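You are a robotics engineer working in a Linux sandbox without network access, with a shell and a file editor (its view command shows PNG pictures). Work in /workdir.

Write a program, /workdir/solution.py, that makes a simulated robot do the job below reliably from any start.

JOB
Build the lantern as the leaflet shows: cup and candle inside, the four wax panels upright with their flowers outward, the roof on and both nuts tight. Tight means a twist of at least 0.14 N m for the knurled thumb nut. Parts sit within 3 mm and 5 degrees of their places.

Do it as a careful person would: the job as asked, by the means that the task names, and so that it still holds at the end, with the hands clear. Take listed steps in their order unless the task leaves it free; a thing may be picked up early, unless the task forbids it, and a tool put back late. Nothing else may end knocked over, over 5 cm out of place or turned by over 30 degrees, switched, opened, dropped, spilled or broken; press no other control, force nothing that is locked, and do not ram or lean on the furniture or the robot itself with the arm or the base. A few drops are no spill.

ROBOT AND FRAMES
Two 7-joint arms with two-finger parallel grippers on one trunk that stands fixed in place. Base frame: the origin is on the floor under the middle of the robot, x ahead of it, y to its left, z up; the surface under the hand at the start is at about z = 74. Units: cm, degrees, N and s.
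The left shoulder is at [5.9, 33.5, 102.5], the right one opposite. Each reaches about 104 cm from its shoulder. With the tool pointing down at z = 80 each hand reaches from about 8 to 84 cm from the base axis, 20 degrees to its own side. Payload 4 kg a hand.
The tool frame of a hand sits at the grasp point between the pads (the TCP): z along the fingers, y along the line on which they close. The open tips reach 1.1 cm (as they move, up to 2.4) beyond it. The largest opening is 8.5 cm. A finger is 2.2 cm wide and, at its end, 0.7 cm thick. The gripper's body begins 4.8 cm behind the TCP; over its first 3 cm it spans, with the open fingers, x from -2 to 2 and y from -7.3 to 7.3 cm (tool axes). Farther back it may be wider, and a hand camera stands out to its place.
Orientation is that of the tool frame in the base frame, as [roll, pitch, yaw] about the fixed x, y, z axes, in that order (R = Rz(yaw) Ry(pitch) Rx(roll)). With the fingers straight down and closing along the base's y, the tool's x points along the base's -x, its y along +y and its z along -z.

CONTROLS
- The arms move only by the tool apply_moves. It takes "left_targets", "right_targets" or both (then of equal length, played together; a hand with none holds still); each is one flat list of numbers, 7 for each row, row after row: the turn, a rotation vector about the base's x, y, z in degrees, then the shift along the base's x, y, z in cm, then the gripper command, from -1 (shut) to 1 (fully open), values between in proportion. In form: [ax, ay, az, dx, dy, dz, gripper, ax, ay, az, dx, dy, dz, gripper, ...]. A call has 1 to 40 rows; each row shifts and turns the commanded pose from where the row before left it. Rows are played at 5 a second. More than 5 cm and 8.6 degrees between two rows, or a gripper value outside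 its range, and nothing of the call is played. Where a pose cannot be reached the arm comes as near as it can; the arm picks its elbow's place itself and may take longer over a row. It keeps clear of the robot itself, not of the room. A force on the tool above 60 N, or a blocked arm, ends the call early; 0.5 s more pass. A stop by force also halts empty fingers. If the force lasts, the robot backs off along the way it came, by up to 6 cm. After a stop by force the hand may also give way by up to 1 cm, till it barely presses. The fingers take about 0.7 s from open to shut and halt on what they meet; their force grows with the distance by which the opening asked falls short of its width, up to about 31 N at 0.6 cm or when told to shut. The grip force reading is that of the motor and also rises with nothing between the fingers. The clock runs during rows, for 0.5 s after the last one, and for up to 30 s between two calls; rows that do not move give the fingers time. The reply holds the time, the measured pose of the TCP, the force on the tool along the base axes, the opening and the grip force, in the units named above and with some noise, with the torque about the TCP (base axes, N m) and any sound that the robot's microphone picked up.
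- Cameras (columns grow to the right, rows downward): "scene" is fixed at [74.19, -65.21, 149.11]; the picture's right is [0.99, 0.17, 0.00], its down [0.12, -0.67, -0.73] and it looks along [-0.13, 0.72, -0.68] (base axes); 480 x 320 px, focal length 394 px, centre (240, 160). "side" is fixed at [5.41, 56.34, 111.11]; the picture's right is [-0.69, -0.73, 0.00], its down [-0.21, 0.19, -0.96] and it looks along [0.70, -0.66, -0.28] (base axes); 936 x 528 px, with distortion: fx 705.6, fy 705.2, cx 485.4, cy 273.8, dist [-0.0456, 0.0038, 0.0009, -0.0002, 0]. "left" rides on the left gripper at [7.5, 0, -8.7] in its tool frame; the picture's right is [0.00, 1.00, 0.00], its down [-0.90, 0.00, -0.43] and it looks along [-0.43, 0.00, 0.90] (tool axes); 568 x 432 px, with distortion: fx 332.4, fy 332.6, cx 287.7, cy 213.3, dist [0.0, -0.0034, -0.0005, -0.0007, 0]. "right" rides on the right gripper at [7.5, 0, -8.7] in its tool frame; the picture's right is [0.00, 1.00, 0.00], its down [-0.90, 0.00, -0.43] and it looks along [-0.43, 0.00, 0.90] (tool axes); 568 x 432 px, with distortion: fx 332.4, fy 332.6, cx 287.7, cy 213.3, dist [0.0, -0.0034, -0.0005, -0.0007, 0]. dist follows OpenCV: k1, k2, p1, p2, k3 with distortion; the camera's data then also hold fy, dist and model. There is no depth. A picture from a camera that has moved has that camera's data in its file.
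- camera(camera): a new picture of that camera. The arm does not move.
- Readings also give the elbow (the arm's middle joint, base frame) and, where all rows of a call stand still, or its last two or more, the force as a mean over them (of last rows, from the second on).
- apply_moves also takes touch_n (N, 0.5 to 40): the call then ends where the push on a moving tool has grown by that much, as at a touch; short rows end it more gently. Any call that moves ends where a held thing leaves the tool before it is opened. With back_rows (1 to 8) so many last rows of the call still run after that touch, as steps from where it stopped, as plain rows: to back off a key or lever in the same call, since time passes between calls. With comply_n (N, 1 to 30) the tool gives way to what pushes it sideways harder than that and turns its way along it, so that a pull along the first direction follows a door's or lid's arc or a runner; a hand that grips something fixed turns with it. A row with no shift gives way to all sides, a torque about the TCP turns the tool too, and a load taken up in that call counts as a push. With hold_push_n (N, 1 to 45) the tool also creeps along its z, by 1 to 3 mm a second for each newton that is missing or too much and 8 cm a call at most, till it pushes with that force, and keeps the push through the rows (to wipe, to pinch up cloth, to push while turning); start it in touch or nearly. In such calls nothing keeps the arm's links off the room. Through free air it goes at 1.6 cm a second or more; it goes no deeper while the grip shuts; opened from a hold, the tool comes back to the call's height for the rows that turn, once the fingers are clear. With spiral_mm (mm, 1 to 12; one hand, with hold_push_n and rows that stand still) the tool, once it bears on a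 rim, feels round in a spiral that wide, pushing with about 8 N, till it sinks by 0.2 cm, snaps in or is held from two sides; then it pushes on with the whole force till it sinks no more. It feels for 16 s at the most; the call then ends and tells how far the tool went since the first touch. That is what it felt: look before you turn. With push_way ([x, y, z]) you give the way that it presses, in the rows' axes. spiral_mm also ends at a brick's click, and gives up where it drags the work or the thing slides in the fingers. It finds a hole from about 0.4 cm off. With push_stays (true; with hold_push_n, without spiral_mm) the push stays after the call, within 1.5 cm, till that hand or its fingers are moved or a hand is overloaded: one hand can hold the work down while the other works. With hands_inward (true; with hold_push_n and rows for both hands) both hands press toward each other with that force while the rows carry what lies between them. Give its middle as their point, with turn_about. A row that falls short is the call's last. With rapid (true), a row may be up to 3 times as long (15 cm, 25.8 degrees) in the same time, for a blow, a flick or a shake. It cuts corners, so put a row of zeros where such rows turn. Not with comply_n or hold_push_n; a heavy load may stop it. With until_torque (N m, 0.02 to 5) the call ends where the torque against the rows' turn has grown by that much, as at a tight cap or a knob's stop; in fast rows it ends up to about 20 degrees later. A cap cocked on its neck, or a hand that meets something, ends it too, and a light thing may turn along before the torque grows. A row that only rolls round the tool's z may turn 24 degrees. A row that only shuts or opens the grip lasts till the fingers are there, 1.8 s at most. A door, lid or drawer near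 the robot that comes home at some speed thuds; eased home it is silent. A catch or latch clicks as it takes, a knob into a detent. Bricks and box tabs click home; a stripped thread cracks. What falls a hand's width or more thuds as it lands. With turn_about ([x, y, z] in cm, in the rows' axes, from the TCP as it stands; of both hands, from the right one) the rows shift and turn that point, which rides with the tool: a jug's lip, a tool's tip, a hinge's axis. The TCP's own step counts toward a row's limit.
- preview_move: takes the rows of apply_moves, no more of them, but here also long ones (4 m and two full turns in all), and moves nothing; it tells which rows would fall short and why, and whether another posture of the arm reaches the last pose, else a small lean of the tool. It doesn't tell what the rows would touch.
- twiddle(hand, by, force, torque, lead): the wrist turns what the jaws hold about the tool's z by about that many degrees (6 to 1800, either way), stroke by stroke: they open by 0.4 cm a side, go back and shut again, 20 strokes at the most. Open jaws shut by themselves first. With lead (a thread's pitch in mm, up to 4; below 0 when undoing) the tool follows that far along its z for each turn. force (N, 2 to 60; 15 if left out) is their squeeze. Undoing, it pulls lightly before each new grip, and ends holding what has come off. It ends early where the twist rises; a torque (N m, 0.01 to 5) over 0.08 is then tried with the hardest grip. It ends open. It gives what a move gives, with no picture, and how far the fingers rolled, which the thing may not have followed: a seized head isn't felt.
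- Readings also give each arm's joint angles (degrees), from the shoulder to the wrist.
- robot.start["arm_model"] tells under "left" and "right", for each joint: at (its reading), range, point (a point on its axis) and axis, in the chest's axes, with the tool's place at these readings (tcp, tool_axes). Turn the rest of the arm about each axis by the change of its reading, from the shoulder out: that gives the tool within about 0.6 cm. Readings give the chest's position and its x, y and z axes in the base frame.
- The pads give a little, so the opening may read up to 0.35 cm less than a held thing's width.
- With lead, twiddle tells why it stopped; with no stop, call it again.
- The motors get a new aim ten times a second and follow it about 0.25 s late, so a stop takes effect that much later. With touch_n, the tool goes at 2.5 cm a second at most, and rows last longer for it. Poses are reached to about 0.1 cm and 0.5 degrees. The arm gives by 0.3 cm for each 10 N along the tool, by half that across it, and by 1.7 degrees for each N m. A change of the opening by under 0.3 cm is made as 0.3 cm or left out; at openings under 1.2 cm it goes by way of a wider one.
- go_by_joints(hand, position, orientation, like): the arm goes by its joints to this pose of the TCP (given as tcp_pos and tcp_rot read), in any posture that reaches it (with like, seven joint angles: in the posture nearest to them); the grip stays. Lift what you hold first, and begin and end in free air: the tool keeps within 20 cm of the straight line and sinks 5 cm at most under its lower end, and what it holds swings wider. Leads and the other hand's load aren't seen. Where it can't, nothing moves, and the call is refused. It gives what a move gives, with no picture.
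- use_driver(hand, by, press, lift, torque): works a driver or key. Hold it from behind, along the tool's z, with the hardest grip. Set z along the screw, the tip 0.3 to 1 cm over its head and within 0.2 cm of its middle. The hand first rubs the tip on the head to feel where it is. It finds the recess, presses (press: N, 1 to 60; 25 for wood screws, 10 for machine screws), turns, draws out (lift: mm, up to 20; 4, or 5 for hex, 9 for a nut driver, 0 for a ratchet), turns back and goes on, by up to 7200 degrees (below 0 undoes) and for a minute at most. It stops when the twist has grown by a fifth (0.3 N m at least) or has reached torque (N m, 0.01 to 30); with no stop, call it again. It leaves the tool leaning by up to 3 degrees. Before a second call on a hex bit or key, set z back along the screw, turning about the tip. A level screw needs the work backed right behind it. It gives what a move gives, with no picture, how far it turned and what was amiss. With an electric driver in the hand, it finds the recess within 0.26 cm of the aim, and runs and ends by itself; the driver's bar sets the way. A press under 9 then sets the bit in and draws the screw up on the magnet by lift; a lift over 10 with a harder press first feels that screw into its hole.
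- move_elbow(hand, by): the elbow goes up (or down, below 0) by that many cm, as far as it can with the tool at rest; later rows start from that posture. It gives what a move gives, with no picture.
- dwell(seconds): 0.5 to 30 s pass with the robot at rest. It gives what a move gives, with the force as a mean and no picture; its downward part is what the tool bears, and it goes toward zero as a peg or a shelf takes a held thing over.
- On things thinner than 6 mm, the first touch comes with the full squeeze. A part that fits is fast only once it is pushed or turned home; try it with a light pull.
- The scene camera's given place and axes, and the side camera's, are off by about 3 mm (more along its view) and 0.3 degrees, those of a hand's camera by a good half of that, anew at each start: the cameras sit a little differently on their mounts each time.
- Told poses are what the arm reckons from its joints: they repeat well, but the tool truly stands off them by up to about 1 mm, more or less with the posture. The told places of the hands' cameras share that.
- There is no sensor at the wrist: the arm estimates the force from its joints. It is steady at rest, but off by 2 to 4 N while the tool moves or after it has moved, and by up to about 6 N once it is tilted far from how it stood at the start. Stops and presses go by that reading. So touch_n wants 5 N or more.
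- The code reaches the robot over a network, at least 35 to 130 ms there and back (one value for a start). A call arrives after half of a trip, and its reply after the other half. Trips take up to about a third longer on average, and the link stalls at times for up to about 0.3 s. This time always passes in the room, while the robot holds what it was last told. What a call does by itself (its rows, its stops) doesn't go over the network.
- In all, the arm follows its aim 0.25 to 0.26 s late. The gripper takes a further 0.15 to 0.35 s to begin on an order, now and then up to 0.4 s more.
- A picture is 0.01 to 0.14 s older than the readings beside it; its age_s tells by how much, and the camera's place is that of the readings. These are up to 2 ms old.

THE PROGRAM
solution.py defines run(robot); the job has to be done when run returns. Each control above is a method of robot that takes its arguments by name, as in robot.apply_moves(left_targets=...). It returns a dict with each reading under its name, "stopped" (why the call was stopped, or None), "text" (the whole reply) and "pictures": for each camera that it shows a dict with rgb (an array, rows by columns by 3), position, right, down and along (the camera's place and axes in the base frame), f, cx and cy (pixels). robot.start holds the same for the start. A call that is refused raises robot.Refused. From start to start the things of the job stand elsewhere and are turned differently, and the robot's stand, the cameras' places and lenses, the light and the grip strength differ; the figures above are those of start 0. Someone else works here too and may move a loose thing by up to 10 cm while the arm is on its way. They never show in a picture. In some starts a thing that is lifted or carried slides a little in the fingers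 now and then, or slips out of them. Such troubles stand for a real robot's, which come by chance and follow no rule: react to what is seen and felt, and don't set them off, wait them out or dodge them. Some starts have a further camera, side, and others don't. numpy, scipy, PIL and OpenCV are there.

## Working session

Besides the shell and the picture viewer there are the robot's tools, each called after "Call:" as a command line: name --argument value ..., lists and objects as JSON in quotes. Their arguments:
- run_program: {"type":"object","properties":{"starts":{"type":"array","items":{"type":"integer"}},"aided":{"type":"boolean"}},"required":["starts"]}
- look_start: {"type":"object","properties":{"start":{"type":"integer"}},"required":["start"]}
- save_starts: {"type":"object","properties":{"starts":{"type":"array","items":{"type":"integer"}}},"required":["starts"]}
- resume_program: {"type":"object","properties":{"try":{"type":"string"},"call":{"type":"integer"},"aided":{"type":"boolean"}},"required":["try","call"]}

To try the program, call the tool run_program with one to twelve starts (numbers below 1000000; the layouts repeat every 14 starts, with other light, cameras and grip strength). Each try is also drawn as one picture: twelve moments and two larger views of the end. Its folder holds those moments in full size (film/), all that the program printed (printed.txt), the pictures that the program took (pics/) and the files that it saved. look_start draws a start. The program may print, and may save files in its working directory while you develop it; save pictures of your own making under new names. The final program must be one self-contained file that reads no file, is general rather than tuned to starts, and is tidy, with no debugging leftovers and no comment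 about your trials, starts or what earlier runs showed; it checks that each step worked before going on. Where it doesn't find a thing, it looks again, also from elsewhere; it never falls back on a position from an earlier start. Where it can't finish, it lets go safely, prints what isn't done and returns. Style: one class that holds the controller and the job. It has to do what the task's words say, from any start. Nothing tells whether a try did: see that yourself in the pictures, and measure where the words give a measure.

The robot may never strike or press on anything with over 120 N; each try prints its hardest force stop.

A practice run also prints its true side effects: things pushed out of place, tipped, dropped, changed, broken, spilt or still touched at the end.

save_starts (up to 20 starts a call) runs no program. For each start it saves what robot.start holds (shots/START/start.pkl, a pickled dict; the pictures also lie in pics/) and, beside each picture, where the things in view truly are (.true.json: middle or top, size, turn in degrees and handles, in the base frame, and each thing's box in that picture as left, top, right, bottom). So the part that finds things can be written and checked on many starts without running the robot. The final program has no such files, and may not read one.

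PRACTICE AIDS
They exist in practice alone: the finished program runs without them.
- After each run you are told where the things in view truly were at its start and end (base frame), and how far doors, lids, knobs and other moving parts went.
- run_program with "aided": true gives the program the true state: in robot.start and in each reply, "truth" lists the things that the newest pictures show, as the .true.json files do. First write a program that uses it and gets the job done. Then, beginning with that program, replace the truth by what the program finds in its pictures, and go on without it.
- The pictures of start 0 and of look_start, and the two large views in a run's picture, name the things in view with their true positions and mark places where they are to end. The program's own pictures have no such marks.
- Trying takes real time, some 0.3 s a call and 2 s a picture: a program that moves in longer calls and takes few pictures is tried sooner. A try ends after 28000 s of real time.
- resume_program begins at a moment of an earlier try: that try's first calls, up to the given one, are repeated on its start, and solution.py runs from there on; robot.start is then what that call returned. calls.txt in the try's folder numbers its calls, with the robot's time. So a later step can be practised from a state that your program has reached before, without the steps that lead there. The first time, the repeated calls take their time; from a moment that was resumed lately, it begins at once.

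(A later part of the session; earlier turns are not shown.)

```bash
cd /workdir; cat > dev/t051.txt <<'E'
352;55.7 0.9 79 132;55.7 1.0 76.0 0;55.7 0.9 77.8 0;59.0 3.9 79 132;58.6 -2.3 79 42;52.7 4.2 79 -138;52.5 -2.0 79 -48;55.7 0.9 85 132;49.2 1.3 83.8 0;62.2 0.6 83.8 0
353;56.7 -2.0 79 -58;56.7 -1.9 76.0 0;56.8 -2.0 77.8 0;53.0 -4.3 79 -58;58.9 -5.7 79 32;54.3 1.7 79 -148;60.5 0.3 79 122;56.7 -2.0 85 122;50.3 -0.5 83.8 0;63.0 -3.4 83.8 0
354;62.8 10.2 79 128;62.9 10.2 76.0 0;62.9 10.2 77.8 0;66.3 12.9 79 128;60.1 13.6 79 -142;65.5 6.8 79 38;59.4 7.5 79 -52;62.9 10.2 85 128;69.3 9.5 83.8 0;56.4 11.0 83.8 0
355;58.7 -5.4 79 166;58.7 -5.4 76.0 0;58.7 -5.3 77.8 0;63.0 -6.4 79 76;57.6 -9.6 79 -14;54.4 -4.4 79 -104;59.7 -1.1 79 166;58.7 -5.3 85 -14;53.1 -8.7 83.8 0;64.3 -2.0 83.8 0
356;59.8 3.0 79 -142;59.9 3.1 76.0 0;59.9 3.0 77.8 0;62.5 -0.4 79 38;57.2 6.5 79 -142;63.3 5.8 79 128;56.4 0.3 79 -52;59.9 3.0 85 -142;60.6 9.5 83.8 0;59.1 -3.4 83.8 0
357;67.7 29.7 79 -143;67.7 29.8 76.0 0;67.8 29.8 77.8 0;65.1 33.2 79 -143;70.3 26.2 79 37;71.3 32.3 79 127;64.2 27.1 79 -53;67.8 29.7 85 37;66.8 23.3 83.8 0;68.6 36.2 83.8 0
358;58.7 0.1 79 99;58.7 0.1 76.0 0;58.8 0.1 77.8 0;54.4 -0.7 79 -81;59.4 -4.2 79 9;58.0 4.4 79 -171;63.1 0.8 79 99;58.7 0.1 85 -81;53.4 3.9 83.8 0;64.0 -3.7 83.8 0
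359;44.4 -6.8 79 -146;44.4 -6.8 76.0 0;44.4 -6.7 77.8 0;40.8 -9.3 79 -56;42.0 -3.1 79 -146;46.9 -10.4 79 34;48.0 -4.3 79 124;44.4 -6.8 85 34;45.6 -0.4 83.8 0;43.2 -13.2 83.8 0
360;64.0 12.5 79 -56;64.0 12.5 76.0 0;64.0 12.5 77.8 0;66.4 8.9 79 34;61.6 16.1 79 -146;67.6 14.9 79 124;60.3 10.1 79 -56;64.0 12.4 85 124;57.6 13.7 83.8 0;70.3 11.3 83.8 0
361;60.8 4.1 79 -115;60.9 4.1 76.0 0;61.0 4.2 77.8 0;62.7 8.0 79 155;64.8 2.3 79 65;56.8 5.9 79 -116;58.9 0.1 79 -25;60.8 4.2 85 -115;58.6 10.2 83.8 0;63.0 -2.0 83.8 0
362;62.0 4.4 79 44;62.0 4.3 76.0 0;62.0 4.3 77.8 0;65.0 1.2 79 44;58.9 1.3 79 -46;65.1 7.4 79 134;58.9 7.5 79 -136;62.0 4.4 85 44;61.9 -2.2 83.8 0;62.0 10.9 83.8 0
363;56.0 -13.9 79 39;56.1 -13.9 76.0 0;56.1 -13.8 77.8 0;58.8 -17.2 79 39;53.3 -10.4 79 -141;59.5 -11.1 79 129;52.6 -16.5 79 -52;56.0 -13.9 85 38;55.3 -20.3 83.8 0;56.8 -7.4 83.8 0
E
python dev/verify.py dev/t051.txt; for s in $(seq 352 363); do echo -n "$s:$(grep -c twiddle runs/051_start$s/calls.txt) "; done; echo; grep -l "slipped\|left the tool" runs/05[01]_*/printed.txt | wc -l;  grep -h "slipped\|left the tool" runs/05[01]_*/printed.txt | wc -l; cmp solution.py dev/final_v12.py && cmp solution.py runs/051_start363/solution.py && echo same; grep -n "open(\|truth\|pickle\|import os" solution.py
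```

```text
352 OK  cup 0.10 candle 0.00 roof 0.00 panel 0.08/0deg roof 0deg nut 0.06
353 OK  cup 0.10 candle 0.10 roof 0.00 panel 0.14/0deg roof 0deg nut 0.07
354 OK  cup 0.10 candle 0.10 roof 0.10 panel 0.07/0deg roof 0deg nut 0.10
355 OK  cup 0.00 candle 0.10 roof 0.10 panel 0.08/0deg roof 0deg nut 0.06
356 OK  cup 0.14 candle 0.10 roof 0.10 panel 0.11/0deg roof 0deg nut 0.11
357 OK  cup 0.10 candle 0.14 roof 0.10 panel 0.10/0deg roof 0deg nut 0.06
358 OK  cup 0.00 candle 0.10 roof 0.00 panel 0.12/0deg roof 0deg nut 0.04
359 OK  cup 0.00 candle 0.10 roof 0.00 panel 0.08/0deg roof 0deg nut 0.04
360 OK  cup 0.00 candle 0.00 roof 0.10 panel 0.08/0deg roof 0deg nut 0.10
361 OK  cup 0.10 candle 0.22 roof 0.10 panel 0.10/1deg roof 0deg nut 0.03
362 OK  cup 0.10 candle 0.10 roof 0.00 panel 0.09/0deg roof 0deg nut 0.11
363 OK  cup 0.10 candle 0.14 roof 0.00 panel 0.17/1deg roof 1deg nut 0.12
352:8 353:8 354:8 355:8 356:8 357:8 358:8 359:10 360:8 361:8 362:8 363:8 
8
19
same
```

View /workdir/runs/051_start360/film.png

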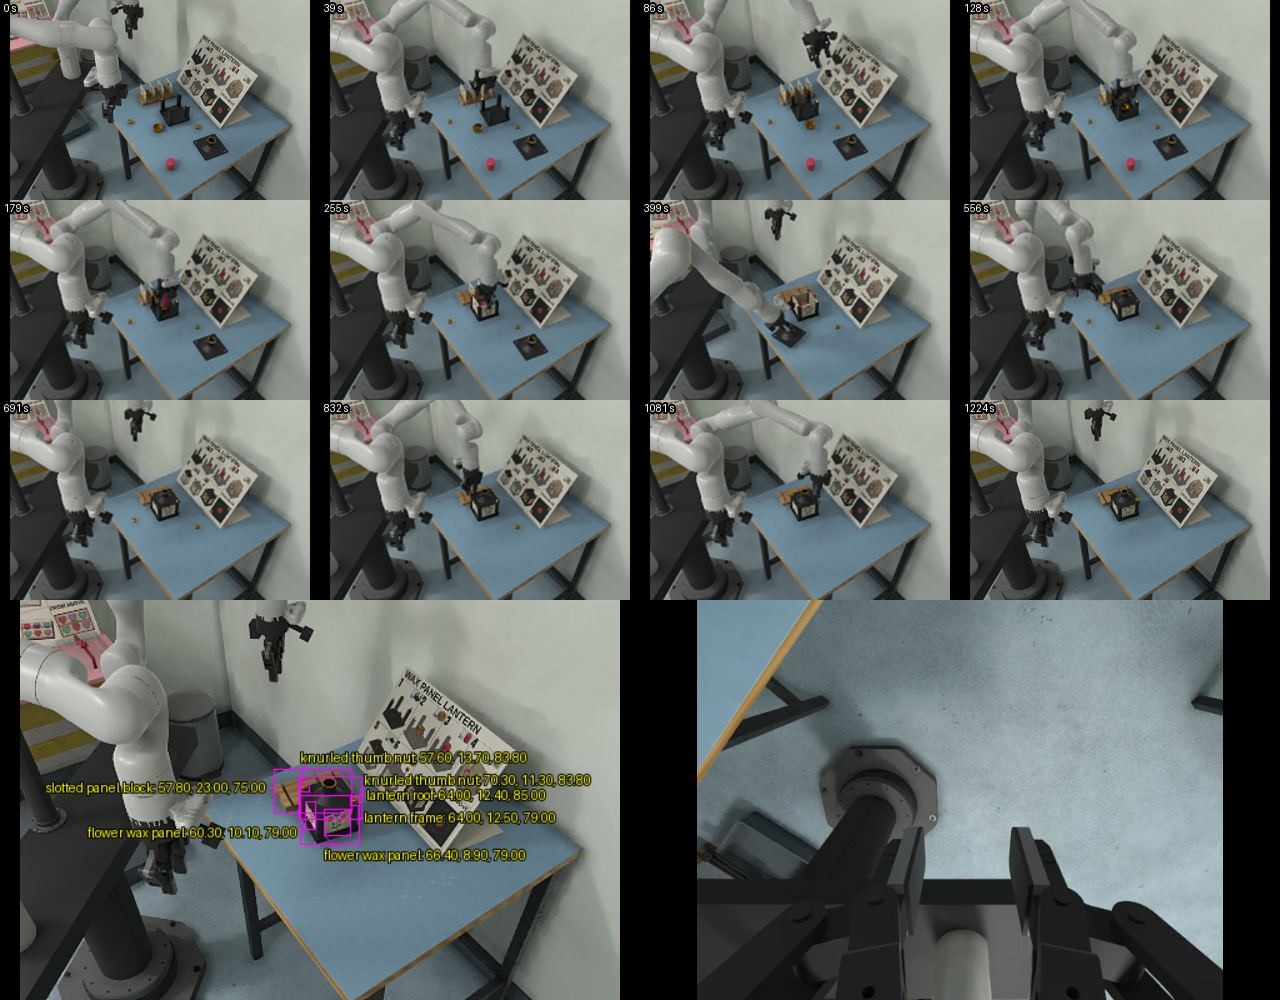

